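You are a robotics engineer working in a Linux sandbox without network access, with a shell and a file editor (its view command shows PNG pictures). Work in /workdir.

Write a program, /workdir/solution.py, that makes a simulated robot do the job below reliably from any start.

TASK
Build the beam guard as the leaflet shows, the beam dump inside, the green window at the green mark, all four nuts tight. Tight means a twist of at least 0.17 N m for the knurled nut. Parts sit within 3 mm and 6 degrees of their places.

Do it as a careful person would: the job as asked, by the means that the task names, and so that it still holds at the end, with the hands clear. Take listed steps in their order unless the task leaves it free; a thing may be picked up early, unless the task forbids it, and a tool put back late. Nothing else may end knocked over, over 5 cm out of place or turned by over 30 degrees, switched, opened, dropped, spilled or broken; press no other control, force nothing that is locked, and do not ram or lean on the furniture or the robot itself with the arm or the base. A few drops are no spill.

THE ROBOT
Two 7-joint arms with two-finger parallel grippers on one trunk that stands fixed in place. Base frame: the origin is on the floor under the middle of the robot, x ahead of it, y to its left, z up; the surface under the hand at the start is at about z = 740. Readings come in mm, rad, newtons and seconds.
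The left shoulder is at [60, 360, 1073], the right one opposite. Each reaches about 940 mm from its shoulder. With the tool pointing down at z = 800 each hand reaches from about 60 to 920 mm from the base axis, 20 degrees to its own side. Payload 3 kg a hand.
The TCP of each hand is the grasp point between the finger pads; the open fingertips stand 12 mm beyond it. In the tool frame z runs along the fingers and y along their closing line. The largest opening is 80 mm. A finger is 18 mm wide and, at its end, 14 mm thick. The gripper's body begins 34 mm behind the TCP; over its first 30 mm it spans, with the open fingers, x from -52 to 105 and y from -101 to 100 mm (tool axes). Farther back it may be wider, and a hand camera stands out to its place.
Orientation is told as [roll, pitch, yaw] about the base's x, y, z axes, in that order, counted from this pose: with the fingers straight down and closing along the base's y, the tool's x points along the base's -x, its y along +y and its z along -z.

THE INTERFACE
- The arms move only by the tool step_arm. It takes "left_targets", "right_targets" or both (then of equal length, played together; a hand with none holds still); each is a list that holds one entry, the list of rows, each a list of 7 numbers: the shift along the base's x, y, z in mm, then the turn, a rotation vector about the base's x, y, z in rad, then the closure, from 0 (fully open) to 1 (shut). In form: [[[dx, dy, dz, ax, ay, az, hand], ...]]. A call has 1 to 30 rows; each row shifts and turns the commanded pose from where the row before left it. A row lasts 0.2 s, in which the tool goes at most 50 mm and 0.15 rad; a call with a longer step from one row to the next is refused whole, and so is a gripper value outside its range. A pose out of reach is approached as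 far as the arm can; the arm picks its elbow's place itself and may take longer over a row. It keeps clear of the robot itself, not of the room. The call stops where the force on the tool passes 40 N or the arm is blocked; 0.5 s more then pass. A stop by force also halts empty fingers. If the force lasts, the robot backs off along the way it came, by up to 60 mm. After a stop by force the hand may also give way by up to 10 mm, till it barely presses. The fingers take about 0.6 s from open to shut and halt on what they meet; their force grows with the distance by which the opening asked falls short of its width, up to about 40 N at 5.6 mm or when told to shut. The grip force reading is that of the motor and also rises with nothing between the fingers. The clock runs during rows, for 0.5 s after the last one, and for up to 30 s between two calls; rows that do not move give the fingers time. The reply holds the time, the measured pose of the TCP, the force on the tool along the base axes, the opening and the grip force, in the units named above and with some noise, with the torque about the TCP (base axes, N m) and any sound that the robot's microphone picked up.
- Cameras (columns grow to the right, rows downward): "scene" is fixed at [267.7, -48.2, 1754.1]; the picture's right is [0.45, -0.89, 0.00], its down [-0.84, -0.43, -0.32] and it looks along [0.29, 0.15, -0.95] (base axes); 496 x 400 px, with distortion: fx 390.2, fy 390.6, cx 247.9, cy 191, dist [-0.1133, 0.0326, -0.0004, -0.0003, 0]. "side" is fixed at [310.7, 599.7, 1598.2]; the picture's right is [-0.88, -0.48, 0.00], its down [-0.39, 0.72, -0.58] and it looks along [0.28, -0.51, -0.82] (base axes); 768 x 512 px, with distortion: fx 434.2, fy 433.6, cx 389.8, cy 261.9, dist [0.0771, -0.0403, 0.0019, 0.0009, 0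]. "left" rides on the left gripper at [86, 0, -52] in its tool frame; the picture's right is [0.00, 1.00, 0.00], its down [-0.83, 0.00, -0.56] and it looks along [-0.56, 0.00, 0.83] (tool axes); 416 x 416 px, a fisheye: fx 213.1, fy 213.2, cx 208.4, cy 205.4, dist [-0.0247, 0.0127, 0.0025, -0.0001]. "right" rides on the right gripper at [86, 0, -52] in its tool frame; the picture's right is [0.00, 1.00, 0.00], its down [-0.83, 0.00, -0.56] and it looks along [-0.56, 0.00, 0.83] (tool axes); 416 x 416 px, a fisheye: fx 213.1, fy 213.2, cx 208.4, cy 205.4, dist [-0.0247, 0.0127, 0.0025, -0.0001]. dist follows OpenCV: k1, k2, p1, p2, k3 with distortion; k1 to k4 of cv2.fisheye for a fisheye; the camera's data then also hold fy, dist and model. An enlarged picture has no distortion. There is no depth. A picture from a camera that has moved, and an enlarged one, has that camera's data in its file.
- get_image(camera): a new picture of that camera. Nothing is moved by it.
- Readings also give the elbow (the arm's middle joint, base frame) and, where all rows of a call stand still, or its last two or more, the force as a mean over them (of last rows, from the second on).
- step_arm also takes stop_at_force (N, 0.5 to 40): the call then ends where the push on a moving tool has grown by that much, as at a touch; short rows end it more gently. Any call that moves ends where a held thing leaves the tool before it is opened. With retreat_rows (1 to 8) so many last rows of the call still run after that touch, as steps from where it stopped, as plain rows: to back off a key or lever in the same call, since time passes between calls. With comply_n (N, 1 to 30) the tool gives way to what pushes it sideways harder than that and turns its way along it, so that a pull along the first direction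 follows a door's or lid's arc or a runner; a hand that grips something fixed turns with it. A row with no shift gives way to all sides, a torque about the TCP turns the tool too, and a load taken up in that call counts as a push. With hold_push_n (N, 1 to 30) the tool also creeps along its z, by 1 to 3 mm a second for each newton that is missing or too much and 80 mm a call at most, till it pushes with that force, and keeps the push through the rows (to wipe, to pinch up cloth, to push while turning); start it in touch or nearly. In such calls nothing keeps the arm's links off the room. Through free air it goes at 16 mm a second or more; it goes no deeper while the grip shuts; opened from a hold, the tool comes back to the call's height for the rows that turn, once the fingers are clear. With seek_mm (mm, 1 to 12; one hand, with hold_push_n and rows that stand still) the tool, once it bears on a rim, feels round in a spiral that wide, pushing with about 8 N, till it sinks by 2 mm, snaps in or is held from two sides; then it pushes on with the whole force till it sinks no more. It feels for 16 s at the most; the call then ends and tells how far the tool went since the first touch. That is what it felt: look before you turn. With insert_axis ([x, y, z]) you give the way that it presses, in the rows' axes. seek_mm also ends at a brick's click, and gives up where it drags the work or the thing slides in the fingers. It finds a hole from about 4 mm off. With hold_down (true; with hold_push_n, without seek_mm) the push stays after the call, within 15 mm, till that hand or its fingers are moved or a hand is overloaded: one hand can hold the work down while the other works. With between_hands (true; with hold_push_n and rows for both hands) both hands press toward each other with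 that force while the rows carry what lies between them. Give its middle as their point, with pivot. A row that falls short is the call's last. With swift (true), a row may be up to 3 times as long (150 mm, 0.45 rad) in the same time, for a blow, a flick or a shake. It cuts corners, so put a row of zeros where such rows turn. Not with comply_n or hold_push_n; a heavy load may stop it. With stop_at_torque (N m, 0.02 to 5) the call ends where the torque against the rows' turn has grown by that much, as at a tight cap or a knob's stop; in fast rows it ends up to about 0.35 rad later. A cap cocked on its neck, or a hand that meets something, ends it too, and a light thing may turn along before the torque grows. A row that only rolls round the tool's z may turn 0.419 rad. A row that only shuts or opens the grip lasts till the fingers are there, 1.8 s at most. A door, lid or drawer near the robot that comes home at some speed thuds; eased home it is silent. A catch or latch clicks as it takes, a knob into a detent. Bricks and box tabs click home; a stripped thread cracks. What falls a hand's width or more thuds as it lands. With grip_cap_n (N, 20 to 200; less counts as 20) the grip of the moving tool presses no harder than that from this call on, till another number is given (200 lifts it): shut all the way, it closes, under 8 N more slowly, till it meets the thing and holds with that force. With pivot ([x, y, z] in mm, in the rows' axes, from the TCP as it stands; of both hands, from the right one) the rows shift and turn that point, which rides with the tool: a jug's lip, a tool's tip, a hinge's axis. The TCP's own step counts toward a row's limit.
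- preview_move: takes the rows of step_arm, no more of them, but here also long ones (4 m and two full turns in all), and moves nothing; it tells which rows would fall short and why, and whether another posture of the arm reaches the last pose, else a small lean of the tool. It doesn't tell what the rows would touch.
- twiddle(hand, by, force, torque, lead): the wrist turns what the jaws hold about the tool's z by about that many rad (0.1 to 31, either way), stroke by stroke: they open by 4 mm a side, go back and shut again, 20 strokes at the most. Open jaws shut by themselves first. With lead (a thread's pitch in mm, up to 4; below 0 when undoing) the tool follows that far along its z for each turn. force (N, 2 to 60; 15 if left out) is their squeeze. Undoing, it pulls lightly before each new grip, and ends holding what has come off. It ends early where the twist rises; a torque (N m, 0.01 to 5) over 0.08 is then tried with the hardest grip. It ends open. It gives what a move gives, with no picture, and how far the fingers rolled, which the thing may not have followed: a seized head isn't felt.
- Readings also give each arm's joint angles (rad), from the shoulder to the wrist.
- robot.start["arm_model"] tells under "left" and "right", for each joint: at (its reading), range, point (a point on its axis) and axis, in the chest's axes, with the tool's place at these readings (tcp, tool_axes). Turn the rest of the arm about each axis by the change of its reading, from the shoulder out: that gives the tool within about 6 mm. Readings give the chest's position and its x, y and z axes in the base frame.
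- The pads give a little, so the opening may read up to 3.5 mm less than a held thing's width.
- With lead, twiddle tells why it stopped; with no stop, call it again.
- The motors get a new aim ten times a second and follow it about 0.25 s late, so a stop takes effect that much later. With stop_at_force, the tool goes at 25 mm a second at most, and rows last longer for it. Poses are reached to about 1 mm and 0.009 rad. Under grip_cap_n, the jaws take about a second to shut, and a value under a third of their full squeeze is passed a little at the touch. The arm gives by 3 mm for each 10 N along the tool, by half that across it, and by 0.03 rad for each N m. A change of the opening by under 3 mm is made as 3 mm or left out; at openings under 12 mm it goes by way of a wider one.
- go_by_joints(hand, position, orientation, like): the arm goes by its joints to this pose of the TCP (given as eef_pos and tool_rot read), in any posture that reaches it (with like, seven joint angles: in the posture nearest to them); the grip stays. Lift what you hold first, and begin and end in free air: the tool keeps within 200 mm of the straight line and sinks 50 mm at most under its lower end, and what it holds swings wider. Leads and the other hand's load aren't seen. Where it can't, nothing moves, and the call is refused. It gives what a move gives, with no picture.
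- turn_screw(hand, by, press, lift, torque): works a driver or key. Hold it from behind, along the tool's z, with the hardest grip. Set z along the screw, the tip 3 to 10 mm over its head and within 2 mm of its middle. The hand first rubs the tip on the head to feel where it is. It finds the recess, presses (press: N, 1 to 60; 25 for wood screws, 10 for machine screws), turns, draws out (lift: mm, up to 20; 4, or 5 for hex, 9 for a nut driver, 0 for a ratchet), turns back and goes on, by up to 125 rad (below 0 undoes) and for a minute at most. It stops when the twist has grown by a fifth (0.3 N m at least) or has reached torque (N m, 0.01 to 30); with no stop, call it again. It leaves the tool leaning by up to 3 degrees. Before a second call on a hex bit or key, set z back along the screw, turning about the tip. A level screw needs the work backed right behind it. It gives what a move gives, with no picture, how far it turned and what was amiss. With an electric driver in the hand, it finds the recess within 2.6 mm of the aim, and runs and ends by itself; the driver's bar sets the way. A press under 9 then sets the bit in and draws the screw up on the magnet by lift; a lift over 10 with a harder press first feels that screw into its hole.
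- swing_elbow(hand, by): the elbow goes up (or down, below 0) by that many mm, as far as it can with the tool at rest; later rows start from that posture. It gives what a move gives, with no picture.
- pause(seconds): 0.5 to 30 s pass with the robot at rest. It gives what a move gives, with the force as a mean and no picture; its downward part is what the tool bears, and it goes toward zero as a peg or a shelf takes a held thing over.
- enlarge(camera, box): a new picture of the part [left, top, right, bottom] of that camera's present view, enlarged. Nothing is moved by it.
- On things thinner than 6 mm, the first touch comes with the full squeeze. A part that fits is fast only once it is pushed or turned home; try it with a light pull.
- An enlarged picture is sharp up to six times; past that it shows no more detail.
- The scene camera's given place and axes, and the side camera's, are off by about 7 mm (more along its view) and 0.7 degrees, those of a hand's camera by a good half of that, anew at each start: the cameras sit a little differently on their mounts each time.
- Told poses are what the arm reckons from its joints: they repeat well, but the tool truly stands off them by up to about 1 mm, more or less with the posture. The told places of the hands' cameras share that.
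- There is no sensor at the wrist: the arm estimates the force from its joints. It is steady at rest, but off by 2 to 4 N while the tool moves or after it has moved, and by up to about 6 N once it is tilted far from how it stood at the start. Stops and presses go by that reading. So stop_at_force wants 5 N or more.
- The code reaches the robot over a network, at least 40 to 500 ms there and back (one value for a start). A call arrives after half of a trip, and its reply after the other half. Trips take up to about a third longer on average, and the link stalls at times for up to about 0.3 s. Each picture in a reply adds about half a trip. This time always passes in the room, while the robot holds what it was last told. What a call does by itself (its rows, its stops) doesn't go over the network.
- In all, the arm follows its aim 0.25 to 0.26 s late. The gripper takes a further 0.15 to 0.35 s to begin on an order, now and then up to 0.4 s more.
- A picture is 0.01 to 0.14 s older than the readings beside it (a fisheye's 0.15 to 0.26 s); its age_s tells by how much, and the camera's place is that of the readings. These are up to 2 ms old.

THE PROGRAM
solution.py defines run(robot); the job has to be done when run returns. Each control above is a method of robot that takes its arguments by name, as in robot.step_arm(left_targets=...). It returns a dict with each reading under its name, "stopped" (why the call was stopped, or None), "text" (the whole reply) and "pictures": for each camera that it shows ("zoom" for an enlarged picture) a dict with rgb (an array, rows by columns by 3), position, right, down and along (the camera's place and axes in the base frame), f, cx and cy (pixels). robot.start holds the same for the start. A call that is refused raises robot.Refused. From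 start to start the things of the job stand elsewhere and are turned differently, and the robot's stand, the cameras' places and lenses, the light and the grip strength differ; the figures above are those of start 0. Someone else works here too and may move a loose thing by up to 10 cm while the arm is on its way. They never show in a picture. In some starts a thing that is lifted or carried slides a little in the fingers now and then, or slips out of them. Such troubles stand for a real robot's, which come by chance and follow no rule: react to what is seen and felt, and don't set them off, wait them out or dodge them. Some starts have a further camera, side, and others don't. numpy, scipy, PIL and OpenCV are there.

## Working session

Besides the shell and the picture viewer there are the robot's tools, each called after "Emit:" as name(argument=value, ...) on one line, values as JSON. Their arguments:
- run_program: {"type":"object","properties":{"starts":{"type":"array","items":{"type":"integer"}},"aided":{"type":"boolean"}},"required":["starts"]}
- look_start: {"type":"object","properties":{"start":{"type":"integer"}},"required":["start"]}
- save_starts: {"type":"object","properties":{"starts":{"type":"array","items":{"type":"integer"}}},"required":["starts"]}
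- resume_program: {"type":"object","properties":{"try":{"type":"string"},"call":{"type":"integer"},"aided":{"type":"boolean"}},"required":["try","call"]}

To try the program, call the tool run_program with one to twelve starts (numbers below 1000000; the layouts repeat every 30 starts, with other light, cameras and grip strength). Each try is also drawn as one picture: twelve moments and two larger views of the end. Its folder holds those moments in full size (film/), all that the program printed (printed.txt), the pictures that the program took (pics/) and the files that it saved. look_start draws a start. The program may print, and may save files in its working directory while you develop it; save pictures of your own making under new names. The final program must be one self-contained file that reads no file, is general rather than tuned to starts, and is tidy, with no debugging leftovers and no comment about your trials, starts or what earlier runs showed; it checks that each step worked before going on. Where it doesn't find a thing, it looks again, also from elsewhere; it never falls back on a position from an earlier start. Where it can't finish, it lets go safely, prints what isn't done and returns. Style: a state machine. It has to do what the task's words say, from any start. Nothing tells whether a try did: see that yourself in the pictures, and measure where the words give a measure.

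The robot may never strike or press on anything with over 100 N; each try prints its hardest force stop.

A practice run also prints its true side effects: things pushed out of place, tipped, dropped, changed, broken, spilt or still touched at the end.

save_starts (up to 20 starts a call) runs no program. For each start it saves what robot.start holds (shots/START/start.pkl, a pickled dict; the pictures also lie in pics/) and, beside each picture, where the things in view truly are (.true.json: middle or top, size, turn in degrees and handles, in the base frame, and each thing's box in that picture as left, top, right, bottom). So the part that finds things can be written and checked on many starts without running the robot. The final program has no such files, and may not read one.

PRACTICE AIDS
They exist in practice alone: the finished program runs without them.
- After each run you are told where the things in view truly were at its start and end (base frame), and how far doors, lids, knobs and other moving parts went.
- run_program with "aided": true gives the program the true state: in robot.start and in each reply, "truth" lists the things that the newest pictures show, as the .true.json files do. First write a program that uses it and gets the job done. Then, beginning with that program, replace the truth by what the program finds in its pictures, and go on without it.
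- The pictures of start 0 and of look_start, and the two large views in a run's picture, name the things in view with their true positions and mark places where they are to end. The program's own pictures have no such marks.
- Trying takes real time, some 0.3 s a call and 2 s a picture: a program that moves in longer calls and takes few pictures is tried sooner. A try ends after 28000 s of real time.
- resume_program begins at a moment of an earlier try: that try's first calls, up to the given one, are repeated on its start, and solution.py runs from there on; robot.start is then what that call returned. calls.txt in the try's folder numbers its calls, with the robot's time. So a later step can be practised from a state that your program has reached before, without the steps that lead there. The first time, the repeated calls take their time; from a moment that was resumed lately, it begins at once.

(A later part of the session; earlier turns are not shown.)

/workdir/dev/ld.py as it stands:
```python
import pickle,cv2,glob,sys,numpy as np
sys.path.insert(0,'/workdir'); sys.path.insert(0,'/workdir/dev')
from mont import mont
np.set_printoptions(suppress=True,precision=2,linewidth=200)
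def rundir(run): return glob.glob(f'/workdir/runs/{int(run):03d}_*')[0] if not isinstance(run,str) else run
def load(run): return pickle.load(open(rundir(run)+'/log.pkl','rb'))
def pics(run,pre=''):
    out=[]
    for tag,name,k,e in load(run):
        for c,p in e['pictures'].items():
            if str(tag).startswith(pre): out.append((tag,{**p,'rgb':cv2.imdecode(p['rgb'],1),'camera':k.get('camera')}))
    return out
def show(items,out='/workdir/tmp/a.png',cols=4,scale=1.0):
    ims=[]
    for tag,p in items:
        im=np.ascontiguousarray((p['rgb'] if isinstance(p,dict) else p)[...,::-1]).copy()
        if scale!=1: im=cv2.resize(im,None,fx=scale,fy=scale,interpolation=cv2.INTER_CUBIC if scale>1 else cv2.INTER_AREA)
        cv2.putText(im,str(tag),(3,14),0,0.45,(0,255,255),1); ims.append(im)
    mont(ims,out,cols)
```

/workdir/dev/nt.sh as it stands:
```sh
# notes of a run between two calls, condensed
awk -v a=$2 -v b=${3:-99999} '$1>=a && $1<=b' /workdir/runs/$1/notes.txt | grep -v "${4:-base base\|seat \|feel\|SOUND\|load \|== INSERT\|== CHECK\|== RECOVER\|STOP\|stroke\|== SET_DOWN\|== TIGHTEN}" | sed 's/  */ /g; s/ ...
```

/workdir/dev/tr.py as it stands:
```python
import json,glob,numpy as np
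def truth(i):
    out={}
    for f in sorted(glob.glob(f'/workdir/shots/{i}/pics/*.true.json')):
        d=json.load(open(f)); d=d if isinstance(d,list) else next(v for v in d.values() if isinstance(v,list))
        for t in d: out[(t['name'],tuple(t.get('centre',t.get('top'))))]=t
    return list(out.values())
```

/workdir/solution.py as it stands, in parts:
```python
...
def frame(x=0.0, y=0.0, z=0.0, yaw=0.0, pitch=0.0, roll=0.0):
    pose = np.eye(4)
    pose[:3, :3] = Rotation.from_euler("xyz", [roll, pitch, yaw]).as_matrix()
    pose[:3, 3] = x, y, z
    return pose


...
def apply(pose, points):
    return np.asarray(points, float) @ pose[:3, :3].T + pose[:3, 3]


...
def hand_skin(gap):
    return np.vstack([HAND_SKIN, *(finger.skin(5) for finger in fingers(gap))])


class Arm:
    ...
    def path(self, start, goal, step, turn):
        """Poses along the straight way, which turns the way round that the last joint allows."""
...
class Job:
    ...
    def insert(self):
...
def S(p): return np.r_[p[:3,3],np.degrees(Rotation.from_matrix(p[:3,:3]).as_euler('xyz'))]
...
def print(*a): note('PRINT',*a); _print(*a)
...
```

Emit:
run_program(starts=[369,370,371,372,373,374,375,376,377,378,379,380])

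```text
start 369: the program ran to its end; ended at 1870 s after 1001 calls; force stops 0; side effects: none; picture: runs/047_start369/film.png
truly, at the start (base frame, mm): guard base middle [523.0, 103.0, 809.0], turned -88.0 degrees; beam dump middle [622.0, 293.0, 758.0], turned 160.0 degrees; guard panel middle [554.0, -107.0, 798.0], turned -70.0 degrees; guard panel middle [436.0, -151.0, 798.0], turned -70.0 degrees; guard panel middle [514.0, -121.0, 798.0], turned -70.0 degrees; laser window middle [475.0, -136.0, 798.0], turned -70.0 degrees; slotted post middle [340.0, -116.0, 795.0], turned -103.0 degrees; slotted post middle [654.0, -22.0, 795.0], turned -169.0 degrees; slotted post middle [704.0, -218.0, 795.0], turned 67.0 degrees; slotted post middle [729.0, 337.0, 795.0], turned 9.0 degrees; guard roof middle [455.0, 332.0, 755.0], turned 9.0 degrees; knurled nut middle [304.0, 32.0, 747.0], turned -92.0 degrees; knurled nut middle [363.0, 133.0, 750.0], turned 3.0 degrees; knurled nut middle [390.0, 13.0, 755.0], turned 33.0 degrees; knurled nut middle [337.0, -55.0, 747.0], turned 110.0 degrees; panel rack middle [495.0, -129.0, 753.0], turned -70.0 degrees
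truly, at the end (base frame, mm): guard base middle [523.0, 103.0, 809.0], turned -88.0 degrees; beam dump middle [524.0, 102.0, 766.0], turned 27.0 degrees; guard panel middle [527.0, 41.0, 806.0], turned -178.0 degrees; guard panel middle [522.0, 165.0, 806.0], turned 2.0 degrees; guard panel middle [585.0, 104.0, 806.0], turned -88.0 degrees; laser window middle [461.0, 100.0, 806.0], turned -88.0 degrees; slotted post middle [587.0, 43.0, 804.0], turned -88.0 degrees; slotted post middle [459.0, 162.0, 804.0], turned -178.0 degrees; slotted post middle [463.0, 39.0, 804.0], turned 92.0 degrees; slotted post middle [583.0, 167.0, 804.0], turned 92.0 degrees; guard roof middle [523.0, 103.0, 874.0], turned 92.0 degrees; knurled nut middle [463.0, 39.0, 871.0], turned -45.0 degrees; knurled nut middle [459.0, 163.0, 871.0], turned -109.0 degrees; knurled nut middle [587.0, 43.0, 871.0], turned 125.0 degrees; knurled nut middle [583.0, 167.0, 871.0], turned -20.0 degrees; clamp bar middle [386.0, -600.0, 761.0], turned -90.0 degrees
The nut is not where it was seen.
The beam guard is built and its nuts are tight.

start 370: the program ran to its end; ended at 1503 s after 976 calls; force stops 0; side effects: none; picture: runs/047_start370/film.png
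truly, at the start (base frame, mm): guard base middle [652.0, 0.0, 809.0], turned -171.0 degrees; beam dump middle [743.0, 232.0, 758.0], turned 20.0 degrees; guard panel middle [723.0, -208.0, 798.0], turned -78.0 degrees; guard panel middle [599.0, -234.0, 798.0], turned -78.0 degrees; guard panel middle [681.0, -216.0, 798.0], turned -78.0 degrees; laser window middle [640.0, -225.0, 798.0], turned -78.0 degrees; slotted post middle [387.0, -155.0, 795.0], turned -67.0 degrees; slotted post middle [505.0, -240.0, 795.0], turned 46.0 degrees; slotted post middle [441.0, -238.0, 795.0], turned 130.0 degrees; slotted post middle [663.0, 246.0, 795.0], turned -162.0 degrees; guard roof middle [501.0, 270.0, 755.0], turned 27.0 degrees; knurled nut middle [500.0, 48.0, 747.0], turned -56.0 degrees; knurled nut middle [515.0, 106.0, 747.0], turned -179.0 degrees; knurled nut middle [460.0, -114.0, 747.0], turned -11.0 degrees; knurled nut middle [489.0, -171.0, 747.0], turned 162.0 degrees; clamp bar middle [486.0, -650.0, 761.0], turned -90.0 degrees
truly, at the end (base frame, mm): guard base middle [652.0, 1.0, 809.0], turned -172.0 degrees; beam dump middle [652.0, 1.0, 766.0], turned 122.0 degrees; guard panel middle [662.0, -61.0, 806.0], turned -172.0 degrees; guard panel middle [590.0, -9.0, 806.0], turned -82.0 degrees; guard panel middle [713.0, 9.0, 806.0], turned -82.0 degrees; laser window middle [643.0, 63.0, 806.0], turned -172.0 degrees; slotted post middle [582.0, 53.0, 804.0], turned 10.0 degrees; slotted post middle [722.0, -52.0, 804.0], turned 8.0 degrees; slotted post middle [704.0, 71.0, 804.0], turned -82.0 degrees; slotted post middle [600.0, -70.0, 804.0], turned -170.0 degrees; guard roof middle [652.0, 0.0, 874.0], turned -171.0 degrees; knurled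 nut middle [722.0, -51.0, 871.0], turned -88.0 degrees; knurled nut middle [704.0, 71.0, 871.0], turned -157.0 degrees; knurled nut middle [582.0, 53.0, 871.0], turned 15.0 degrees; knurled nut middle [600.0, -70.0, 871.0], turned 108.0 degrees; spacer sleeve middle [440.0, -570.0, 761.0], turned -90.0 degrees
The beam dump is not where it was seen.
The beam guard is built and its nuts are tight.

start 371: the program ran to its end; ended at 1689 s after 1073 calls; force stops 1, the hardest at 40 N; side effects: none; picture: runs/047_start371/film.png
truly, at the start (base frame, mm): guard base middle [546.0, -30.0, 809.0], turned 38.0 degrees; beam dump middle [533.0, 265.0, 758.0], turned -99.0 degrees; guard panel middle [614.0, -236.0, 798.0], turned -88.0 degrees; guard panel middle [488.0, -241.0, 798.0], turned -88.0 degrees; guard panel middle [572.0, -238.0, 798.0], turned -88.0 degrees; laser window middle [530.0, -239.0, 798.0], turned -88.0 degrees; slotted post middle [385.0, -316.0, 795.0], turned 103.0 degrees; slotted post middle [413.0, -243.0, 795.0], turned 155.0 degrees; slotted post middle [278.0, -108.0, 795.0], turned -126.0 degrees; slotted post middle [536.0, 165.0, 795.0], turned -10.0 degrees; guard roof middle [370.0, 224.0, 755.0], turned 73.0 degrees; knurled nut middle [285.0, -21.0, 747.0], turned -161.0 degrees; knurled nut middle [390.0, 11.0, 755.0], turned -31.0 degrees; knurled nut middle [402.0, -57.0, 752.0], turned 91.0 degrees; knurled nut middle [342.0, -191.0, 747.0], turned -104.0 degrees; end stop middle [517.0, -430.0, 767.0], turned 0.0 degrees
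truly, at the end (base frame, mm): guard base middle [546.0, -29.0, 809.0], turned 38.0 degrees; beam dump middle [546.0, -29.0, 766.0], turned 179.0 degrees; guard panel middle [497.0, -67.0, 806.0], turned -52.0 degrees; guard panel middle [508.0, 20.0, 806.0], turned -142.0 degrees; guard panel middle [595.0, 9.0, 806.0], turned -52.0 degrees; laser window middle [584.0, -77.0, 806.0], turned -142.0 degrees; slotted post middle [535.0, -116.0, 804.0], turned -141.0 degrees; slotted post middle [459.0, -19.0, 804.0], turned -142.0 degrees; slotted post middle [633.0, -39.0, 804.0], turned 38.0 degrees; slotted post middle [556.0, 58.0, 804.0], turned 38.0 degrees; guard roof middle [545.0, -30.0, 874.0], turned 38.0 degrees; knurled nut middle [556.0, 58.0, 871.0], turned -109.0 degrees; knurled nut middle [535.0, -116.0, 871.0], turned -79.0 degrees; knurled nut middle [633.0, -40.0, 871.0], turned 31.0 degrees; knurled nut middle [459.0, -19.0, 871.0], turned -71.0 degrees; spacer sleeve middle [340.0, -580.0, 761.0], turned -90.0 degrees
PICK: the right arm was held up (stopped in row 10 (right hand): the force on the tool passed its limit at 40 N (the readings are from after the stop); the commanded pose is now the measured one)
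PLAN: no post is to be had
The beam guard is built and its nuts are tight.

start 372: the program ran to its end; ended at 1690 s after 1039 calls; force stops 0; side effects: none; picture: runs/047_start372/film.png
truly, at the start (base frame, mm): guard base middle [730.0, -42.0, 809.0], turned -3.0 degrees; beam dump middle [741.0, 107.0, 758.0], turned 6.0 degrees; guard panel middle [716.0, -238.0, 798.0], turned -79.0 degrees; guard panel middle [592.0, -262.0, 798.0], turned -79.0 degrees; guard panel middle [675.0, -246.0, 798.0], turned -79.0 degrees; laser window middle [633.0, -254.0, 798.0], turned -79.0 degrees; slotted post middle [488.0, -153.0, 795.0], turned 106.0 degrees; slotted post middle [433.0, -27.0, 795.0], turned -79.0 degrees; slotted post middle [496.0, -294.0, 795.0], turned 84.0 degrees; slotted post middle [578.0, 53.0, 795.0], turned -145.0 degrees; guard roof middle [583.0, 219.0, 755.0], turned 21.0 degrees; knurled nut middle [440.0, 92.0, 747.0], turned -5.0 degrees; knurled nut middle [599.0, -13.0, 747.0], turned -77.0 degrees; knurled nut middle [437.0, -103.0, 747.0], turned -106.0 degrees; knurled nut middle [593.0, -74.0, 747.0], turned -150.0 degrees; thick washer middle [490.0, -660.0, 757.0], turned -90.0 degrees
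truly, at the end (base frame, mm): guard base middle [689.0, -42.0, 809.0], turned -2.0 degrees; beam dump middle [690.0, -42.0, 766.0], turned 94.0 degrees; guard panel middle [694.0, 20.0, 806.0], turned -3.0 degrees; guard panel middle [627.0, -40.0, 806.0], turned -93.0 degrees; guard panel middle [751.0, -45.0, 806.0], turned -92.0 degrees; laser window middle [688.0, -104.0, 806.0], turned -2.0 degrees; slotted post middle [624.0, -102.0, 804.0], turned 87.0 degrees; slotted post middle [630.0, 23.0, 804.0], turned 178.0 degrees; slotted post middle [754.0, 17.0, 804.0], turned -2.0 degrees; slotted post middle [748.0, -107.0, 804.0], turned -92.0 degrees; guard roof middle [690.0, -43.0, 874.0], turned 178.0 degrees; knurled nut middle [624.0, -101.0, 871.0], turned -113.0 degrees; knurled nut middle [754.0, 17.0, 871.0], turned 168.0 degrees; knurled nut middle [630.0, 22.0, 871.0], turned -137.0 degrees; knurled nut middle [748.0, -107.0, 871.0], turned -19.0 degrees; spacer sleeve middle [490.0, -580.0, 761.0], turned -90.0 degrees
The beam guard is built and its nuts are tight.

start 373: the program ran to its end; ended at 1420 s after 926 calls; force stops 0; side effects: none; picture: runs/047_start373/film.png
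truly, at the start (base frame, mm): guard base middle [494.0, 46.0, 809.0], turned -93.0 degrees; beam dump middle [568.0, 238.0, 758.0], turned -145.0 degrees; guard panel middle [633.0, -132.0, 798.0], turned -88.0 degrees; guard panel middle [507.0, -137.0, 798.0], turned -88.0 degrees; guard panel middle [591.0, -133.0, 798.0], turned -88.0 degrees; laser window middle [549.0, -135.0, 798.0], turned -88.0 degrees; slotted post middle [299.0, -178.0, 795.0], turned 162.0 degrees; slotted post middle [386.0, -145.0, 795.0], turned -174.0 degrees; slotted post middle [447.0, -268.0, 795.0], turned 69.0 degrees; slotted post middle [664.0, 89.0, 795.0], turned -76.0 degrees; guard roof middle [419.0, 302.0, 755.0], turned 156.0 degrees; knurled nut middle [292.0, 142.0, 747.0], turned -133.0 degrees; knurled nut middle [283.0, 34.0, 747.0], turned 158.0 degrees; knurled nut middle [357.0, 61.0, 755.0], turned -95.0 degrees; knurled nut middle [380.0, -87.0, 747.0], turned 119.0 degrees; end stop middle [517.0, -330.0, 767.0], turned 0.0 degrees
truly, at the end (base frame, mm): guard base middle [493.0, 45.0, 809.0], turned -94.0 degrees; beam dump middle [493.0, 46.0, 766.0], turned -88.0 degrees; guard panel middle [555.0, 41.0, 806.0], turned -94.0 degrees; guard panel middle [490.0, -17.0, 806.0], turned 176.0 degrees; guard panel middle [498.0, 108.0, 806.0], turned 176.0 degrees; laser window middle [431.0, 51.0, 806.0], turned -94.0 degrees; slotted post middle [560.0, 103.0, 804.0], turned -94.0 degrees; slotted post middle [551.0, -20.0, 804.0], turned -94.0 degrees; slotted post middle [436.0, 111.0, 804.0], turned -4.0 degrees; slotted post middle [428.0, -13.0, 804.0], turned 177.0 degrees; guard roof middle [494.0, 45.0, 874.0], turned 86.0 degrees; knurled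 nut middle [435.0, 111.0, 871.0], turned -83.0 degrees; knurled nut middle [427.0, -12.0, 871.0], turned 34.0 degrees; knurled nut middle [559.0, 103.0, 871.0], turned 50.0 degrees; knurled nut middle [551.0, -21.0, 871.0], turned 107.0 degrees; clamp bar middle [386.0, -600.0, 761.0], turned -90.0 degrees
The nut stops 6 mm over its place.
The beam guard is built and its nuts are tight.

start 374: the program ran to its end; ended at 1491 s after 942 calls; force stops 0; side effects: none; picture: runs/047_start374/film.png
truly, at the start (base frame, mm): guard base middle [646.0, -52.0, 809.0], turned -83.0 degrees; beam dump middle [722.0, 103.0, 758.0], turned 58.0 degrees; guard panel middle [736.0, -232.0, 798.0], turned -88.0 degrees; guard panel middle [610.0, -235.0, 798.0], turned -88.0 degrees; guard panel middle [694.0, -233.0, 798.0], turned -88.0 degrees; laser window middle [652.0, -234.0, 798.0], turned -88.0 degrees; slotted post middle [526.0, -203.0, 795.0], turned -164.0 degrees; slotted post middle [438.0, -256.0, 795.0], turned 176.0 degrees; slotted post middle [640.0, -340.0, 795.0], turned -124.0 degrees; slotted post middle [741.0, 239.0, 795.0], turned -146.0 degrees; guard roof middle [496.0, 214.0, 755.0], turned 153.0 degrees; knurled nut middle [480.0, 47.0, 755.0], turned -77.0 degrees; knurled nut middle [403.0, -7.0, 747.0], turned 126.0 degrees; knurled nut middle [427.0, -158.0, 747.0], turned -118.0 degrees; knurled nut middle [485.0, -150.0, 747.0], turned -173.0 degrees; end stop middle [617.0, -430.0, 767.0], turned 0.0 degrees
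truly, at the end (base frame, mm): guard base middle [645.0, -51.0, 809.0], turned -83.0 degrees; beam dump middle [646.0, -51.0, 766.0], turned -160.0 degrees; guard panel middle [638.0, 10.0, 806.0], turned -173.0 degrees; guard panel middle [654.0, -112.0, 806.0], turned -173.0 degrees; guard panel middle [707.0, -43.0, 806.0], turned -83.0 degrees; laser window middle [584.0, -59.0, 806.0], turned -83.0 degrees; slotted post middle [592.0, -120.0, 804.0], turned -84.0 degrees; slotted post middle [714.0, -105.0, 804.0], turned -173.0 degrees; slotted post middle [699.0, 18.0, 804.0], turned -173.0 degrees; slotted post middle [576.0, 2.0, 804.0], turned -172.0 degrees; guard roof middle [646.0, -51.0, 874.0], turned 97.0 degrees; knurled nut middle [699.0, 18.0, 871.0], turned 136.0 degrees; knurled nut middle [715.0, -105.0, 871.0], turned 20.0 degrees; knurled nut middle [576.0, 3.0, 871.0], turned -137.0 degrees; knurled nut middle [592.0, -120.0, 871.0], turned -133.0 degrees; spacer sleeve middle [440.0, -580.0, 761.0], turned -90.0 degrees
The nut stops 10 mm over its place.
The beam guard is built and its nuts are tight.

start 375: the program ran to its end; ended at 1629 s after 1013 calls; force stops 0; side effects: none; picture: runs/047_start375/film.png
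truly, at the start (base frame, mm): guard base middle [601.0, -57.0, 809.0], turned -90.0 degrees; beam dump middle [714.0, 128.0, 758.0], turned -81.0 degrees; guard panel middle [707.0, -244.0, 798.0], turned -92.0 degrees; guard panel middle [581.0, -240.0, 798.0], turned -92.0 degrees; guard panel middle [665.0, -243.0, 798.0], turned -92.0 degrees; laser window middle [623.0, -241.0, 798.0], turned -92.0 degrees; slotted post middle [651.0, 107.0, 795.0], turned 106.0 degrees; slotted post middle [617.0, -356.0, 795.0], turned 58.0 degrees; slotted post middle [889.0, -201.0, 795.0], turned 123.0 degrees; slotted post middle [654.0, 230.0, 795.0], turned 29.0 degrees; guard roof middle [491.0, 211.0, 755.0], turned -42.0 degrees; knurled nut middle [434.0, 40.0, 755.0], turned -167.0 degrees; knurled nut middle [381.0, 3.0, 747.0], turned 59.0 degrees; knurled nut middle [396.0, -61.0, 747.0], turned 180.0 degrees; knurled nut middle [490.0, -175.0, 747.0], turned 175.0 degrees; panel rack middle [644.0, -242.0, 753.0], turned -92.0 degrees
truly, at the end (base frame, mm): guard base middle [600.0, -57.0, 809.0], turned -90.0 degrees; beam dump middle [601.0, -57.0, 766.0], turned -96.0 degrees; guard panel middle [600.0, 5.0, 806.0], turned -180.0 degrees; guard panel middle [600.0, -119.0, 806.0], turned -180.0 degrees; guard panel middle [663.0, -57.0, 806.0], turned -90.0 degrees; laser window middle [538.0, -57.0, 806.0], turned -90.0 degrees; slotted post middle [538.0, -119.0, 804.0], turned -179.0 degrees; slotted post middle [663.0, -119.0, 804.0], turned -1.0 degrees; slotted post middle [663.0, 5.0, 804.0], turned 90.0 degrees; slotted post middle [539.0, 4.0, 804.0], turned 90.0 degrees; guard roof middle [600.0, -58.0, 874.0], turned 90.0 degrees;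 knurled nut middle [662.0, 5.0, 871.0], turned 23.0 degrees; knurled nut middle [663.0, -119.0, 871.0], turned -64.0 degrees; knurled nut middle [539.0, -120.0, 871.0], turned 99.0 degrees; knurled nut middle [538.0, 4.0, 871.0], turned -176.0 degrees; spacer sleeve middle [440.0, -580.0, 761.0], turned -90.0 degrees
The beam guard is built and its nuts are tight.

start 376: the program ran to its end; ended at 1537 s after 949 calls; force stops 0; side effects: none; picture: runs/047_start376/film.png
truly, at the start (base frame, mm): guard base middle [550.0, -156.0, 809.0], turned 86.0 degrees; beam dump middle [638.0, -5.0, 758.0], turned -134.0 degrees; guard panel middle [704.0, -344.0, 798.0], turned -92.0 degrees; guard panel middle [578.0, -339.0, 798.0], turned -92.0 degrees; guard panel middle [662.0, -343.0, 798.0], turned -92.0 degrees; laser window middle [620.0, -341.0, 798.0], turned -92.0 degrees; slotted post middle [441.0, -321.0, 795.0], turned -22.0 degrees; slotted post middle [372.0, -375.0, 795.0], turned -150.0 degrees; slotted post middle [498.0, -309.0, 795.0], turned -84.0 degrees; slotted post middle [538.0, -18.0, 795.0], turned -59.0 degrees; guard roof middle [433.0, 139.0, 755.0], turned -46.0 degrees; knurled nut middle [409.0, -33.0, 755.0], turned -91.0 degrees; knurled nut middle [356.0, -177.0, 747.0], turned 105.0 degrees; knurled nut middle [418.0, -239.0, 747.0], turned -71.0 degrees; knurled nut middle [362.0, -324.0, 747.0], turned 99.0 degrees; nut board middle [408.0, -96.0, 747.0], turned -91.0 degrees
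truly, at the end (base frame, mm): guard base middle [549.0, -155.0, 809.0], turned 87.0 degrees; beam dump middle [549.0, -156.0, 766.0], turned 178.0 degrees; guard panel middle [487.0, -152.0, 806.0], turned 87.0 degrees; guard panel middle [552.0, -93.0, 806.0], turned 177.0 degrees; guard panel middle [547.0, -217.0, 806.0], turned 177.0 degrees; laser window middle [611.0, -159.0, 806.0], turned -93.0 degrees; slotted post middle [490.0, -90.0, 804.0], turned -3.0 degrees; slotted post middle [484.0, -214.0, 804.0], turned -92.0 degrees; slotted post middle [614.0, -97.0, 804.0], turned 177.0 degrees; slotted post middle [608.0, -220.0, 804.0], turned 176.0 degrees; guard roof middle [550.0, -155.0, 874.0], turned -93.0 degrees; knurled nut middle [608.0, -221.0, 871.0], turned 123.0 degrees; knurled nut middle [484.0, -214.0, 871.0], turned 69.0 degrees; knurled nut middle [490.0, -90.0, 871.0], turned 89.0 degrees; knurled nut middle [614.0, -97.0, 871.0], turned -73.0 degrees; spacer sleeve middle [390.0, -680.0, 761.0], turned -90.0 degrees
The post stops 130 mm over its place.
The beam guard is built and its nuts are tight.

start 377: the program ran to its end; ended at 1591 s after 1014 calls; force stops 0; side effects: none; picture: runs/047_start377/film.png
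truly, at the start (base frame, mm): guard base middle [546.0, -116.0, 809.0], turned -89.0 degrees; beam dump middle [594.0, 18.0, 758.0], turned -109.0 degrees; guard panel middle [534.0, -301.0, 798.0], turned -79.0 degrees; guard panel middle [410.0, -324.0, 798.0], turned -79.0 degrees; guard panel middle [493.0, -309.0, 798.0], turned -79.0 degrees; laser window middle [452.0, -317.0, 798.0], turned -79.0 degrees; slotted post middle [300.0, -194.0, 795.0], turned -40.0 degrees; slotted post middle [588.0, -428.0, 795.0], turned 22.0 degrees; slotted post middle [661.0, -442.0, 795.0], turned -98.0 degrees; slotted post middle [587.0, 181.0, 795.0], turned 118.0 degrees; guard roof middle [462.0, 80.0, 755.0], turned -90.0 degrees; knurled nut middle [309.0, -54.0, 747.0], turned 163.0 degrees; knurled nut middle [313.0, -126.0, 747.0], turned 77.0 degrees; knurled nut middle [410.0, -158.0, 750.0], turned 55.0 degrees; knurled nut middle [347.0, -284.0, 747.0], turned 24.0 degrees; panel rack middle [472.0, -313.0, 753.0], turned -79.0 degrees
truly, at the end (base frame, mm): guard base middle [545.0, -116.0, 809.0], turned -89.0 degrees; beam dump middle [546.0, -117.0, 766.0], turned -108.0 degrees; guard panel middle [607.0, -116.0, 806.0], turned -89.0 degrees; guard panel middle [547.0, -179.0, 806.0], turned -179.0 degrees; guard panel middle [544.0, -54.0, 806.0], turned -179.0 degrees; laser window middle [484.0, -118.0, 806.0], turned -89.0 degrees; slotted post middle [484.0, -179.0, 804.0], turned -179.0 degrees; slotted post middle [606.0, -53.0, 804.0], turned 1.0 degrees; slotted post middle [608.0, -177.0, 804.0], turned 2.0 degrees; slotted post middle [483.0, -55.0, 804.0], turned 91.0 degrees; guard roof middle [545.0, -117.0, 874.0], turned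 1.0 degrees; knurled nut middle [484.0, -179.0, 871.0], turned -47.0 degrees; knurled nut middle [608.0, -177.0, 871.0], turned -54.0 degrees; knurled nut middle [482.0, -55.0, 871.0], turned 99.0 degrees; knurled nut middle [606.0, -53.0, 871.0], turned 173.0 degrees; vee block middle [463.0, -577.0, 762.0], turned 0.0 degrees
PICK: the fingers met something beside the nut
The beam guard is built and its nuts are tight.

start 378: the program ran to its end; ended at 1947 s after 1123 calls; force stops 0; side effects: none; picture: runs/047_start378/film.png
truly, at the start (base frame, mm): guard base middle [512.0, -89.0, 809.0], turned -93.0 degrees; beam dump middle [612.0, 72.0, 758.0], turned -108.0 degrees; guard panel middle [646.0, -287.0, 798.0], turned -91.0 degrees; guard panel middle [520.0, -286.0, 798.0], turned -91.0 degrees; guard panel middle [604.0, -287.0, 798.0], turned -91.0 degrees; laser window middle [562.0, -287.0, 798.0], turned -91.0 degrees; slotted post middle [322.0, -270.0, 795.0], turned 175.0 degrees; slotted post middle [654.0, -157.0, 795.0], turned 171.0 degrees; slotted post middle [439.0, -275.0, 795.0], turned 118.0 degrees; slotted post middle [540.0, 35.0, 795.0], turned 94.0 degrees; guard roof middle [405.0, 171.0, 755.0], turned -22.0 degrees; knurled nut middle [380.0, -15.0, 755.0], turned -88.0 degrees; knurled nut middle [299.0, -20.0, 747.0], turned 45.0 degrees; knurled nut middle [382.0, -99.0, 755.0], turned -88.0 degrees; knurled nut middle [338.0, -196.0, 747.0], turned -69.0 degrees; nut board middle [381.0, -78.0, 747.0], turned -88.0 degrees
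truly, at the end (base frame, mm): guard base middle [511.0, -89.0, 809.0], turned -93.0 degrees; beam dump middle [512.0, -90.0, 766.0], turned -66.0 degrees; guard panel middle [515.0, -27.0, 806.0], turned -3.0 degrees; guard panel middle [573.0, -92.0, 806.0], turned -93.0 degrees; guard panel middle [509.0, -152.0, 806.0], turned 177.0 degrees; laser window middle [450.0, -86.0, 806.0], turned -93.0 degrees; slotted post middle [452.0, -25.0, 804.0], turned 88.0 degrees; slotted post middle [576.0, -30.0, 804.0], turned -92.0 degrees; slotted post middle [570.0, -154.0, 804.0], turned 177.0 degrees; slotted post middle [447.0, -149.0, 804.0], turned 87.0 degrees; guard roof middle [512.0, -89.0, 874.0], turned -3.0 degrees; knurled nut middle [570.0, -154.0, 871.0], turned 138.0 degrees; knurled nut middle [576.0, -30.0, 871.0], turned 35.0 degrees; knurled nut middle [447.0, -149.0, 871.0], turned -127.0 degrees; knurled nut middle [452.0, -25.0, 871.0], turned -89.0 degrees; vee block middle [463.0, -569.0, 762.0], turned 0.0 degrees
The post stops 134 mm over its place.
INSERT: the post does not sit in the fingers as it should
The post stops 20 mm over its place.
The post stops 14 mm over its place.
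The post stops 13 mm over its place.
The nut stops 9 mm over its place.
The nut stops 9 mm over its place.
The nut stops 9 mm over its place.
The beam guard is built and its nuts are tight.

start 379: the program ran to its end; ended at 1639 s after 980 calls; force stops 0; side effects: none; picture: runs/047_start379/film.png
truly, at the start (base frame, mm): guard base middle [565.0, -47.0, 809.0], turned -92.0 degrees; beam dump middle [723.0, 75.0, 758.0], turned -125.0 degrees; guard panel middle [688.0, -235.0, 798.0], turned -90.0 degrees; guard panel middle [562.0, -235.0, 798.0], turned -90.0 degrees; guard panel middle [646.0, -235.0, 798.0], turned -90.0 degrees; laser window middle [604.0, -235.0, 798.0], turned -90.0 degrees; slotted post middle [363.0, -383.0, 795.0], turned 115.0 degrees; slotted post middle [531.0, -338.0, 795.0], turned -106.0 degrees; slotted post middle [501.0, -421.0, 795.0], turned -85.0 degrees; slotted post middle [711.0, 244.0, 795.0], turned -89.0 degrees; guard roof middle [485.0, 179.0, 755.0], turned 94.0 degrees; knurled nut middle [334.0, 22.0, 747.0], turned -179.0 degrees; knurled nut middle [416.0, 54.0, 747.0], turned 21.0 degrees; knurled nut middle [346.0, -175.0, 747.0], turned 16.0 degrees; knurled nut middle [502.0, -201.0, 747.0], turned -3.0 degrees; panel rack middle [625.0, -235.0, 753.0], turned -90.0 degrees
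truly, at the end (base frame, mm): guard base middle [564.0, -48.0, 809.0], turned -92.0 degrees; beam dump middle [564.0, -48.0, 766.0], turned 144.0 degrees; guard panel middle [566.0, 14.0, 806.0], turned 178.0 degrees; guard panel middle [562.0, -111.0, 806.0], turned 178.0 degrees; guard panel middle [626.0, -51.0, 806.0], turned -92.0 degrees; laser window middle [503.0, -45.0, 806.0], turned -92.0 degrees; slotted post middle [628.0, 12.0, 804.0], turned 179.0 degrees; slotted post middle [501.0, -108.0, 804.0], turned 178.0 degrees; slotted post middle [624.0, -112.0, 804.0], turned 178.0 degrees; slotted post middle [504.0, 16.0, 804.0], turned -92.0 degrees; guard roof middle [564.0, -49.0, 874.0], turned -2.0 degrees; knurled nut middle [624.0, -112.0, 871.0], turned 44.0 degrees; knurled nut middle [628.0, 12.0, 871.0], turned -154.0 degrees; knurled nut middle [500.0, -108.0, 871.0], turned -22.0 degrees; knurled nut middle [504.0, 16.0, 871.0], turned -44.0 degrees; spacer sleeve middle [390.0, -630.0, 761.0], turned -90.0 degrees
The nut is not where it was seen.
The nut stops 9 mm over its place.
The nut stops 8 mm over its place.
The beam guard is built and its nuts are tight.

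start 380: the program ran to its end; ended at 1486 s after 807 calls; force stops 0; side effects: none; picture: runs/047_start380/film.png
truly, at the start (base frame, mm): guard base middle [607.0, 23.0, 809.0], turned -88.0 degrees; beam dump middle [739.0, 210.0, 758.0], turned -81.0 degrees; guard panel middle [676.0, -174.0, 798.0], turned -97.0 degrees; guard panel middle [551.0, -159.0, 798.0], turned -97.0 degrees; guard panel middle [635.0, -169.0, 798.0], turned -97.0 degrees; laser window middle [593.0, -164.0, 798.0], turned -97.0 degrees; slotted post middle [703.0, -297.0, 795.0], turned 36.0 degrees; slotted post middle [405.0, -226.0, 795.0], turned 96.0 degrees; slotted post middle [488.0, -188.0, 795.0], turned 107.0 degrees; slotted post middle [514.0, 149.0, 795.0], turned -79.0 degrees; guard roof middle [488.0, 286.0, 755.0], turned 70.0 degrees; knurled nut middle [388.0, 75.0, 747.0], turned 163.0 degrees; knurled nut middle [444.0, 72.0, 755.0], turned -90.0 degrees; knurled nut middle [359.0, 22.0, 747.0], turned -179.0 degrees; knurled nut middle [402.0, -60.0, 747.0], turned 93.0 degrees; end stop middle [617.0, -380.0, 767.0], turned 0.0 degrees
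truly, at the end (base frame, mm): guard base middle [607.0, 23.0, 809.0], turned -88.0 degrees; beam dump middle [608.0, 22.0, 766.0], turned -33.0 degrees; guard panel middle [605.0, 85.0, 806.0], turned -178.0 degrees; guard panel middle [610.0, -39.0, 806.0], turned -178.0 degrees; guard panel middle [669.0, 26.0, 806.0], turned -88.0 degrees; laser window middle [511.0, -152.0, 760.0], turned -97.0 degrees; slotted post middle [548.0, -42.0, 804.0], turned -87.0 degrees; slotted post middle [543.0, 82.0, 804.0], turned 93.0 degrees; slotted post middle [667.0, 87.0, 804.0], turned 92.0 degrees; slotted post middle [672.0, -37.0, 804.0], turned 2.0 degrees; guard roof middle [488.0, 286.0, 755.0], turned 70.0 degrees; knurled nut middle [388.0, 75.0, 747.0], turned 163.0 degrees; knurled nut middle [444.0, 72.0, 755.0], turned -90.0 degrees; knurled nut middle [359.0, 22.0, 747.0], turned -179.0 degrees; knurled nut middle [402.0, -60.0, 747.0], turned 93.0 degrees; spacer sleeve middle [440.0, -570.0, 761.0], turned -90.0 degrees
INSERT: the post has slipped out
PICK: the fingers met something beside the post
INSERT: the green window has slipped out
PLAN: no green window is to be had
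The green window is not where it was seen.
PLAN: no green window is to be had
PLAN: no green window is to be had
PLAN: no green window is to be had
The green window is not where it was seen.
PLAN: no green window is to be had
PLAN: no green window is to be had
The green window is not where it was seen.
PLAN: no green window is to be had
Not done: green window not fitted, roof not fitted, nut not fitted, nut not fitted, nut not fitted, nut not fitted
```

```bash
cd /workdir; n=$(grep "held up" runs/047_start371/notes.txt | awk '{print $1}'); W=200 sh dev/nt.sh 047_start371 $((n-14)) $((n+60)) "base base" | head -24; echo; n=$(grep "stops 134" runs/047_start378/notes.txt | awk '{print $1}'); W=170 sh dev/nt.sh 047_start378 $((n-22)) $((n+60)) "zzz" | head -40
```

```text
72 138 == PICK nut right [409.81 -56.81 753.87 0 -84 -178] -> [403 88 758 0 -45 150 ] strain 13.5
78 148 loose nut 0.66 [409.55 -56.46 750 87 -179]
80 157 feel 0.0 [1.3 0.2 1]
82 158 loose nut 0.82 [410.22 -56.41 751 85 -178]
86 165 STOP stopped in row 10 (right hand): the force on the tool passed its limit at 40 N (the readings are from after the stop); the commanded pose is now the m
86 165 PRINT PICK: the right arm was held up (stopped in row 10 (right hand): the force on the tool passed its limit at 40 N (the readings are from after the stop); the commanded pose is now the measu
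86 165 == RECOVER
91 180 == SURVEY
111 194 parts post[536 165 851 0] post[413 -243 850 0] post[386 -316 850 0] post[712 -73 850 0] anel[614 -237 850 0] anel[572 -239 851 0] anel[561 -180 851 0] ndow[532 -239 849 0] roof[371 225 772 1] 
111 194 == PICK nut right [408.32 -55.37 753.02 0 -0 30 ] -> [400 90 757 0 0 60] strain 5.4
118 234 loose nut 0.56 [409.9 -56.67 752 88 0]
118 234 == PICK nut right [409.9 -56.67 752.28 -85 -74 -93] -> [413 -131 758 0 -45 150 ] strain 19.1
123 244 loose nut 0.68 [409.73 -56.67 751 87 -179]
125 253 feel 0.0 [-1.3 -0.6 2]
127 254 loose nut 0.70 [409.72 -56.39 752 89 -178]
129 260 feel 0.0 [-0.3 0.8 1]
131 263 == SET_DOWN
134 267 load nut 0.90 [-5.04 -0.03 -9 3 -85 -3]
141 278 feel 2.0 [-1.6 -3.5 1]
143 281 == PICK beam dump left [533.05 265.33 777.59 0 -0 -60 ] -> [546 -30 784 -0 -0 -141] strain 7.3

153 303 feel 0.0 [1.7 -0.6 1]
157 307 loose post 0.91 [439.57 -274.77 850 0 27]
161 315 feel 0.0 [0.6 -0.9 1]
163 318 == INSERT
167 325 base base 0.82 [512.23 -89.12 753 0 -92]
168 325 load post 0.30 [0.38 -0.22 -6 0 0 0]
174 334 feel 137.3 [-0.5 -2. 1]
174 334 PRINT The post stops 134 mm over its place.
179 338 base base 0.80 [512.25 -89.01 753 0 -92]
183 341 load post 0.30 [0.38 -0.22 -6 0 0 0]
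183 341 PRINT INSERT: the post does not sit in the fingers as it should
183 341 == RECOVER
186 349 load post 0.39 [0.34 0.07 8 0 0 0]
193 362 feel 22.5 [1.3 -0.5 1]
193 362 PRINT The post stops 20 mm over its place.
197 366 load post 0.41 [0.36 -0.13 4 0 0 0]
202 376 feel 17.3 [-1.1 -0.8 0]
202 376 PRINT The post stops 14 mm over its place.
206 380 load post 0.43 [0.33 -0.14 3 0 0 0]
213 393 feel 16.0 [-1. -0.7 1]
213 393 PRINT The post stops 13 mm over its place.
219 403 == SURVEY
```

View /workdir/runs/047_start380/film.png

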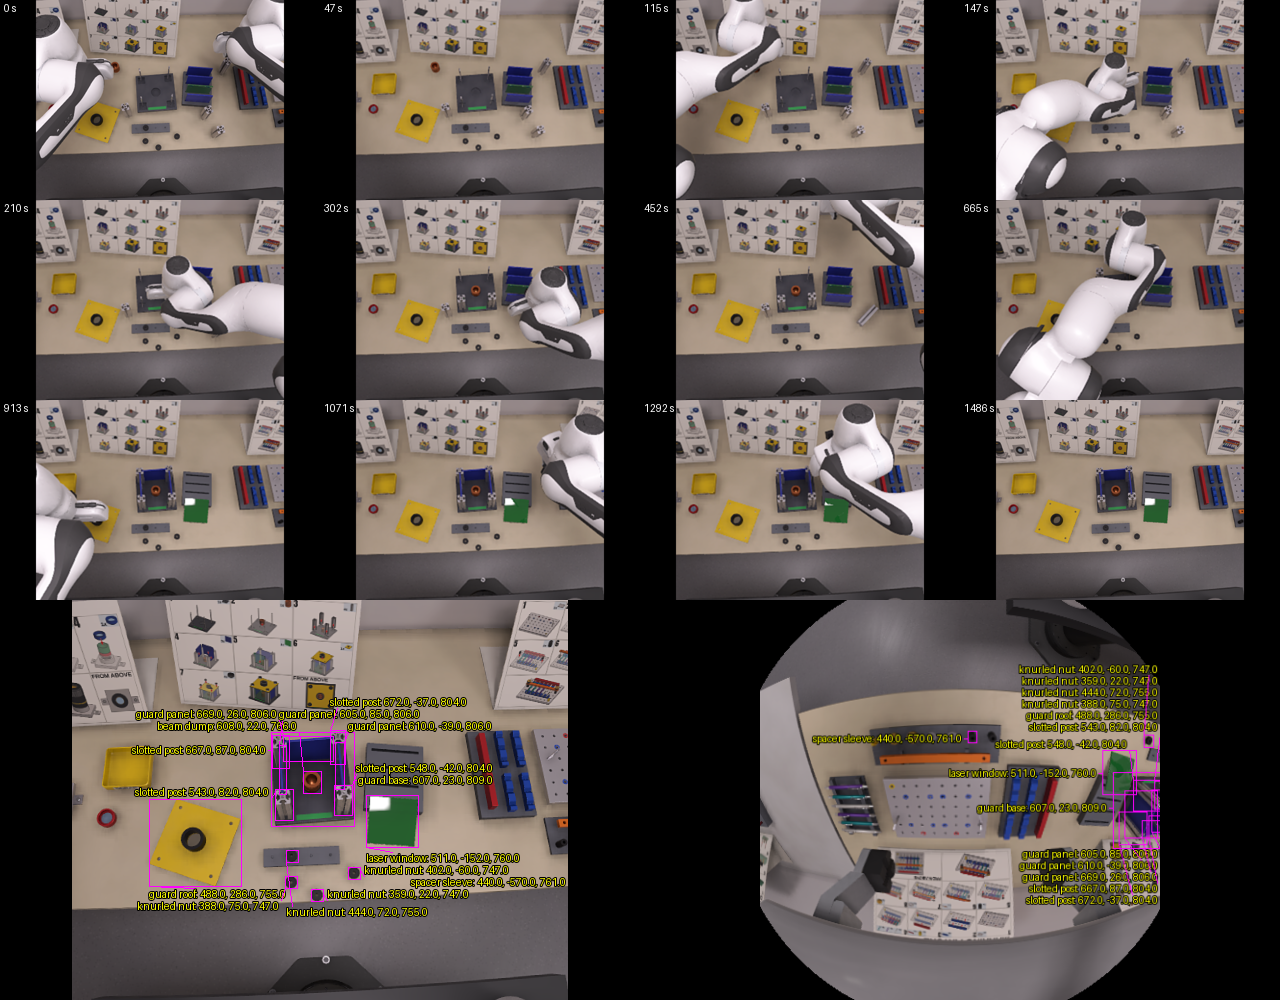

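```bash
cd /workdir/dev; python3 - <<'E'
import pickle, numpy as np, sys, glob, re
sys.path.insert(0,'/workdir')
from solution import *
np.set_printoptions(suppress=True,precision=2,linewidth=250)
log=pickle.load(open('/workdir/runs/047_start371/log.pkl','rb'))
for i in list(range(79,88))+list(range(124,130)):
    tag,name,k,e=log[i]
    if name!='step_arm': continue
    key=[x for x in k if x.endswith('targets')][0]; side=key.split('_')[0]; r=np.array(k[key][0]); s=f'{key[:5]} n{len(r)} sum {r[:,:6].sum(0)}'
    p=frame(*e[side+'_eef_pos'],*e[side+'_tool_rot'][::-1]); sk=apply(p,hand_skin(39))
    print(i+1,s,k.get('stop_at_force'),S(p),np.array(e[side+'_ft_force']),np.array(e[side+'_wrist_torque']),'low',sk[:,2].min().round(1),(e['stopped'] or '')[:60])
v=[]
for f in glob.glob('/workdir/runs/04[0-7]_*/notes.txt'):
    for l in open(f):
        m=re.match(r'(\d+) \d+\s+load\s+post ([\d.]+) \[(.*?)\]',l)
        if m: v.append((float(m.group(2)),f[14:26],m.group(1),m.group(3)))
v.sort(); print(np.percentile([x[0] for x in v],[1,5,10,50]),len(v)); [print(x) for x in v[:12]]
E
cat fv.py | head -30; python3 fv.py 047_start378:168,183,186
```

```text
from sv import *
KINDS={k.name:k for k in (BASE,DUMP,POST,PANEL,WINDOW,ROOF,NUT)}
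_L={}
def LOG(run):
    if run not in _L: _L[run]=load('/workdir/runs/'+run)
    return _L[run]
def view(run,n,mount=None):
    e=LOG(run)[n-1][3]; p=e['pictures']['zoom']
    v=View(np.log(cv2.imdecode(p['rgb'],1).astype(np.float32)+12),p['f'],(p['cx'],p['cy']),e['hand'],e['mount'] if mount is None else mount); v.n=n; return v
def fits(run): return [(a,KINDS[k],ns,p,s,[Solid(*x) for x in sol]) for a,k,ns,p,s,sol in pickle.load(open(f'/workdir/runs/{run}/fits.pkl','rb'))]
def states(run):
    f=open(f'/workdir/runs/{run}/states.pkl','rb'); out=[]
    while True:
        try: out.append(pickle.load(f))
        except EOFError: return out
if __name__=='__main__':
    out=[]
    for arg in sys.argv[1:]:
        run,ns=arg.split(':'); F=fits(run)
        for n in map(int,ns.split(',')):
            v=view(run,n); f=[f for f in F if n in f[2]]
            out.append((f'{run[9:]}:{n} '+(f'{f[-1][0][6:]} {f[-1][4]:.2f}' if f else ''),draw(v,f[-1][1].shape,f[-1][3],solids=f[-1][5]) if f else rgb(v)))
    show(out,cols=min(4,len(out)),scale=.9)Traceback (most recent call last):
  File "<stdin>", line 11, in <module>
  File "/workdir/solution.py", line 1794, in print
    def print(*a): note('PRINT',*a); _print(*a)
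                   ~~~~^^^^^^^^^^^^
  File "/workdir/solution.py", line 1792, in note
    def note(*a): LINES.append(f'{REC.n} {REC.t:.0f} '+' '.join(map(str,a)))
                                  ^^^^^
AttributeError: 'NoneType' object has no attribute 'n'
```

```bash
cd /workdir/dev; python3 - <<'E'
import pickle, numpy as np, sys, glob, re
sys.path.insert(0,'/workdir')
from solution import frame,apply,hand_skin,S
np.set_printoptions(suppress=True,precision=2,linewidth=250)
log=pickle.load(open('/workdir/runs/047_start371/log.pkl','rb'))
for i in list(range(79,88))+list(range(124,130)):
    tag,name,k,e=log[i]
    if name!='step_arm': continue
    key=[x for x in k if x.endswith('targets')][0]; side=key.split('_')[0]; r=np.array(k[key][0]); s=f'{key[:5]} n{len(r)} sum {r[:,:3].sum(0)}'
    p=frame(*e[side+'_eef_pos'],*e[side+'_tool_rot'][::-1]); sk=apply(p,hand_skin(39))
    print(i+1,s,k.get('stop_at_force'),S(p),np.array(e[side+'_ft_force']),np.array(e[side+'_wrist_torque']),'low',sk[:,2].min().round(1),(e['stopped'] or '')[:60])
v=[]
for f in glob.glob('/workdir/runs/04[0-7]_*/notes.txt'):
    for l in open(f):
        m=re.match(r'(\d+) \d+\s+load\s+post ([\d.]+) \[(.*?)\]',l)
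        if m: v.append((float(m.group(2)),f[14:26],m.group(1),m.group(3)))
v.sort(); print(np.percentile([x[0] for x in v],[1,5,10,50]),len(v)); [print(x) for x in v[:12]]
E
grep -n "def show" -A12 sv.py | head -30
```

```text
80 right n10 sum [   0.03    0.02 -108.42] 14 [ 404.4   -56.6   801.4     0.11   -6.59 -179.34] [1.3 0.2 1.4] [-0.01  0.11 -0.09] low 788.4 
81 right n3 sum [ 0.05  0.02 -0.02] None [ 404.5   -56.8   801.5     0.11   -6.59 -179.34] [1.2 0.2 1.4] [-0.01  0.1  -0.09] low 788.5 
83 right n3 sum [ 1.03 -0.09 -8.64] None [ 405.5   -57.3   792.4    -0.17   -8.08 -177.9 ] [-0.3  1.1  1.8] [-0.13 -0.07 -0.01] low 779.2 
84 right n3 sum [0.09 0.44 0.21] None [ 406.3   -56.    793.4    -0.17   -8.08 -177.9 ] [-0.7  1.1  0.8] [-0.18 -0.08 -0.11] low 780.2 
85 right n3 sum [-0.45 -0.44 -0.47] None [ 405.6   -56.7   792.7    -0.17   -8.08 -177.9 ] [0.4 1.  1. ] [-0.21  0.01 -0.06] low 779.5 
86 right n12 sum [  0.01   0.07 -34.5 ] 7 [ 405.4   -56.5   768.3    -0.52   -7.73 -177.79] [-0.6 -0.1  1.3] [-0.16  0.   -0.02] low 754.9 stopped in row 10 (right hand): the force on the tool passed
87 left_ n2 sum [0. 0. 0.] None [ 399.8   589.6  1099.8     0.11    0.11   -0.23] [-0.4 -0.5 -1.1] [ 0.17 -0.02 -0.16] low 1087.7 
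88 right n4 sum [  0.    0.  142.1] None [ 405.5   -57.2   910.     -0.52   -7.73 -177.9 ] [-0.1 -0.1  0.3] [ 0.    0.19 -0.16] low 896.6 
125 right n10 sum [  -0.02    0.02 -113.41] 14 [ 405.5   -69.9   805.1   -14.95   -6.7  -178.19] [-1.3 -0.6  2.3] [ 0.04 -0.15 -0.2 ] low 783.9 
126 right n3 sum [-0.06 -0.   -0.07] None [ 405.3   -69.9   805.2   -14.9    -6.7  -178.19] [-1.3 -0.7  2.4] [ 0.04 -0.15 -0.21] low 784.1 
128 right n3 sum [-0.16  2.84 -9.39] None [ 404.9   -67.2   795.6   -15.3    -4.41 -177.62] [-1.  1.  2.] [-0.14 -0.15 -0.18] low 774.6 
129 right n12 sum [ -0.16   8.96 -33.35] 7 [ 405.4   -59.3   761.6   -15.3    -4.41 -177.67] [-0.3  0.8  1.2] [-0.14 -0.05 -0.08] low 740.6 
130 right n2 sum [0. 0. 0.] None [ 405.4   -59.2   761.6   -15.3    -4.41 -177.62] [-0.2  0.8  1.2] [-0.13 -0.05 -0.07] low 740.6 
[0.41 0.81 0.84 0.93] 309
(0.3, '047_start378', '168', ' 0.38 -0.22 -6.24  0.14  0.12  0.22')
(0.3, '047_start378', '183', ' 0.38 -0.22 -6.24  0.14  0.12  0.22')
(0.39, '047_start378', '186', '0.34 0.07 8.14 0.15 0.11 0.14')
(0.41, '047_start378', '197', ' 0.36 -0.13  4.09  0.14  0.11  0.26')
(0.43, '047_start378', '206', ' 0.33 -0.14  3.56  0.14  0.11  0.27')
(0.71, '040_start315', '265', '14.85  0.27 -0.77 -0.18 48.7   0.04')
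(0.73, '044_start345', '364', '13.75  0.18 -1.7   0.32 48.87  0.06')
(0.75, '047_start380', '284', '12.88 -0.12  0.6  -0.12 57.27 -0.1 ')
(0.76, '040_start311', '186', ' 0.24  0.04  8.52 -0.18  0.11 -0.18')
(0.76, '047_start375', '264', '14.54 -0.18 -0.98 -0.1  48.99 -0.2 ')
(0.77, '042_start340', '374', ' 9.88  0.26  2.42  0.21 48.93  0.26')
(0.79, '045_start367', '187', '11.55 -0.2   1.76 -0.65 48.54 -0.78')
```

```bash
cd /workdir/dev; python3 fv.py 047_start378:157,168,186,206; ls -t /tmp/*.png /workdir/dev/*.png 2>/dev/null | head -2; W=170 sh nt.sh 047_start378 145 166 "zzz"; W=170 sh nt.sh 047_start378 219 290 "base base" | cut -c1-170 | head -20
```

```text
146 289 base base 0.83 [512.17 -89.06 753 0 -92]
151 298 loose post 0.85 [439.74 -274.59 849 0 27]
153 303 feel 0.0 [1.7 -0.6 1]
157 307 loose post 0.91 [439.57 -274.77 850 0 27]
161 315 feel 0.0 [0.6 -0.9 1]
163 318 == INSERT
219 403 == SURVEY
239 420 parts post[540 35 850 0] post[655 -157 850 0] post[434 -277 849 0] anel[605 -287 849 0] anel[647 -287 849 0] anel[521 -286 849 0] ndow[563 -286 849 0] roof[406 17
239 420 == PICK post right [433.92 -276.55 849.37 0 0 -62] -> [571 -153 858 0 -0 -2] strain 4.9
248 458 loose post 0.86 [433.67 -276.82 849 -0 27]
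250 462 feel 0.0 [-0.2 -0.5 1]
254 467 loose post 0.90 [433.39 -277.01 850 -0 27]
258 475 feel 0.0 [-0.5 0. 1]
260 479 == INSERT
265 483 load post 0.95 [-0.39 -0.09 8 0 -0 0]
273 504 feel 3.4 [-0.5 -0.6 1]
275 507 == CHECK
281 512 seat post 0.90 [62.59 62.12 104 0 -0 89 ]
281 512 == PICK post left [540.02 35.32 850.46 -0 0 -85] -> [447 -148 859 0 0 -92] strain 5.1
290 529 loose post 0.84 [539.78 34.85 850 -0 3 ]
```

```bash
cd /workdir/dev; grep -rn "def show" -A8 *.py | head -14; find /workdir /tmp -maxdepth 2 -name "*.png" -mmin -3
```

```text
ld.py:13:def show(items,out='/workdir/tmp/a.png',cols=4,scale=1.0):
ld.py-14-    ims=[]
ld.py-15-    for tag,p in items:
ld.py-16-        im=np.ascontiguousarray((p['rgb'] if isinstance(p,dict) else p)[...,::-1]).copy()
ld.py-17-        if scale!=1: im=cv2.resize(im,None,fx=scale,fy=scale,interpolation=cv2.INTER_CUBIC if scale>1 else cv2.INTER_AREA)
ld.py-18-        cv2.putText(im,str(tag),(3,14),0,0.45,(0,255,255),1); ims.append(im)
ld.py-19-    mont(ims,out,cols)
/workdir/tmp/a.pngfind: ‘/tmp/bash_tool_1a1a72c6-8b64-41fa-9e1f-20c9e06b8a2b’: Permission denied
```

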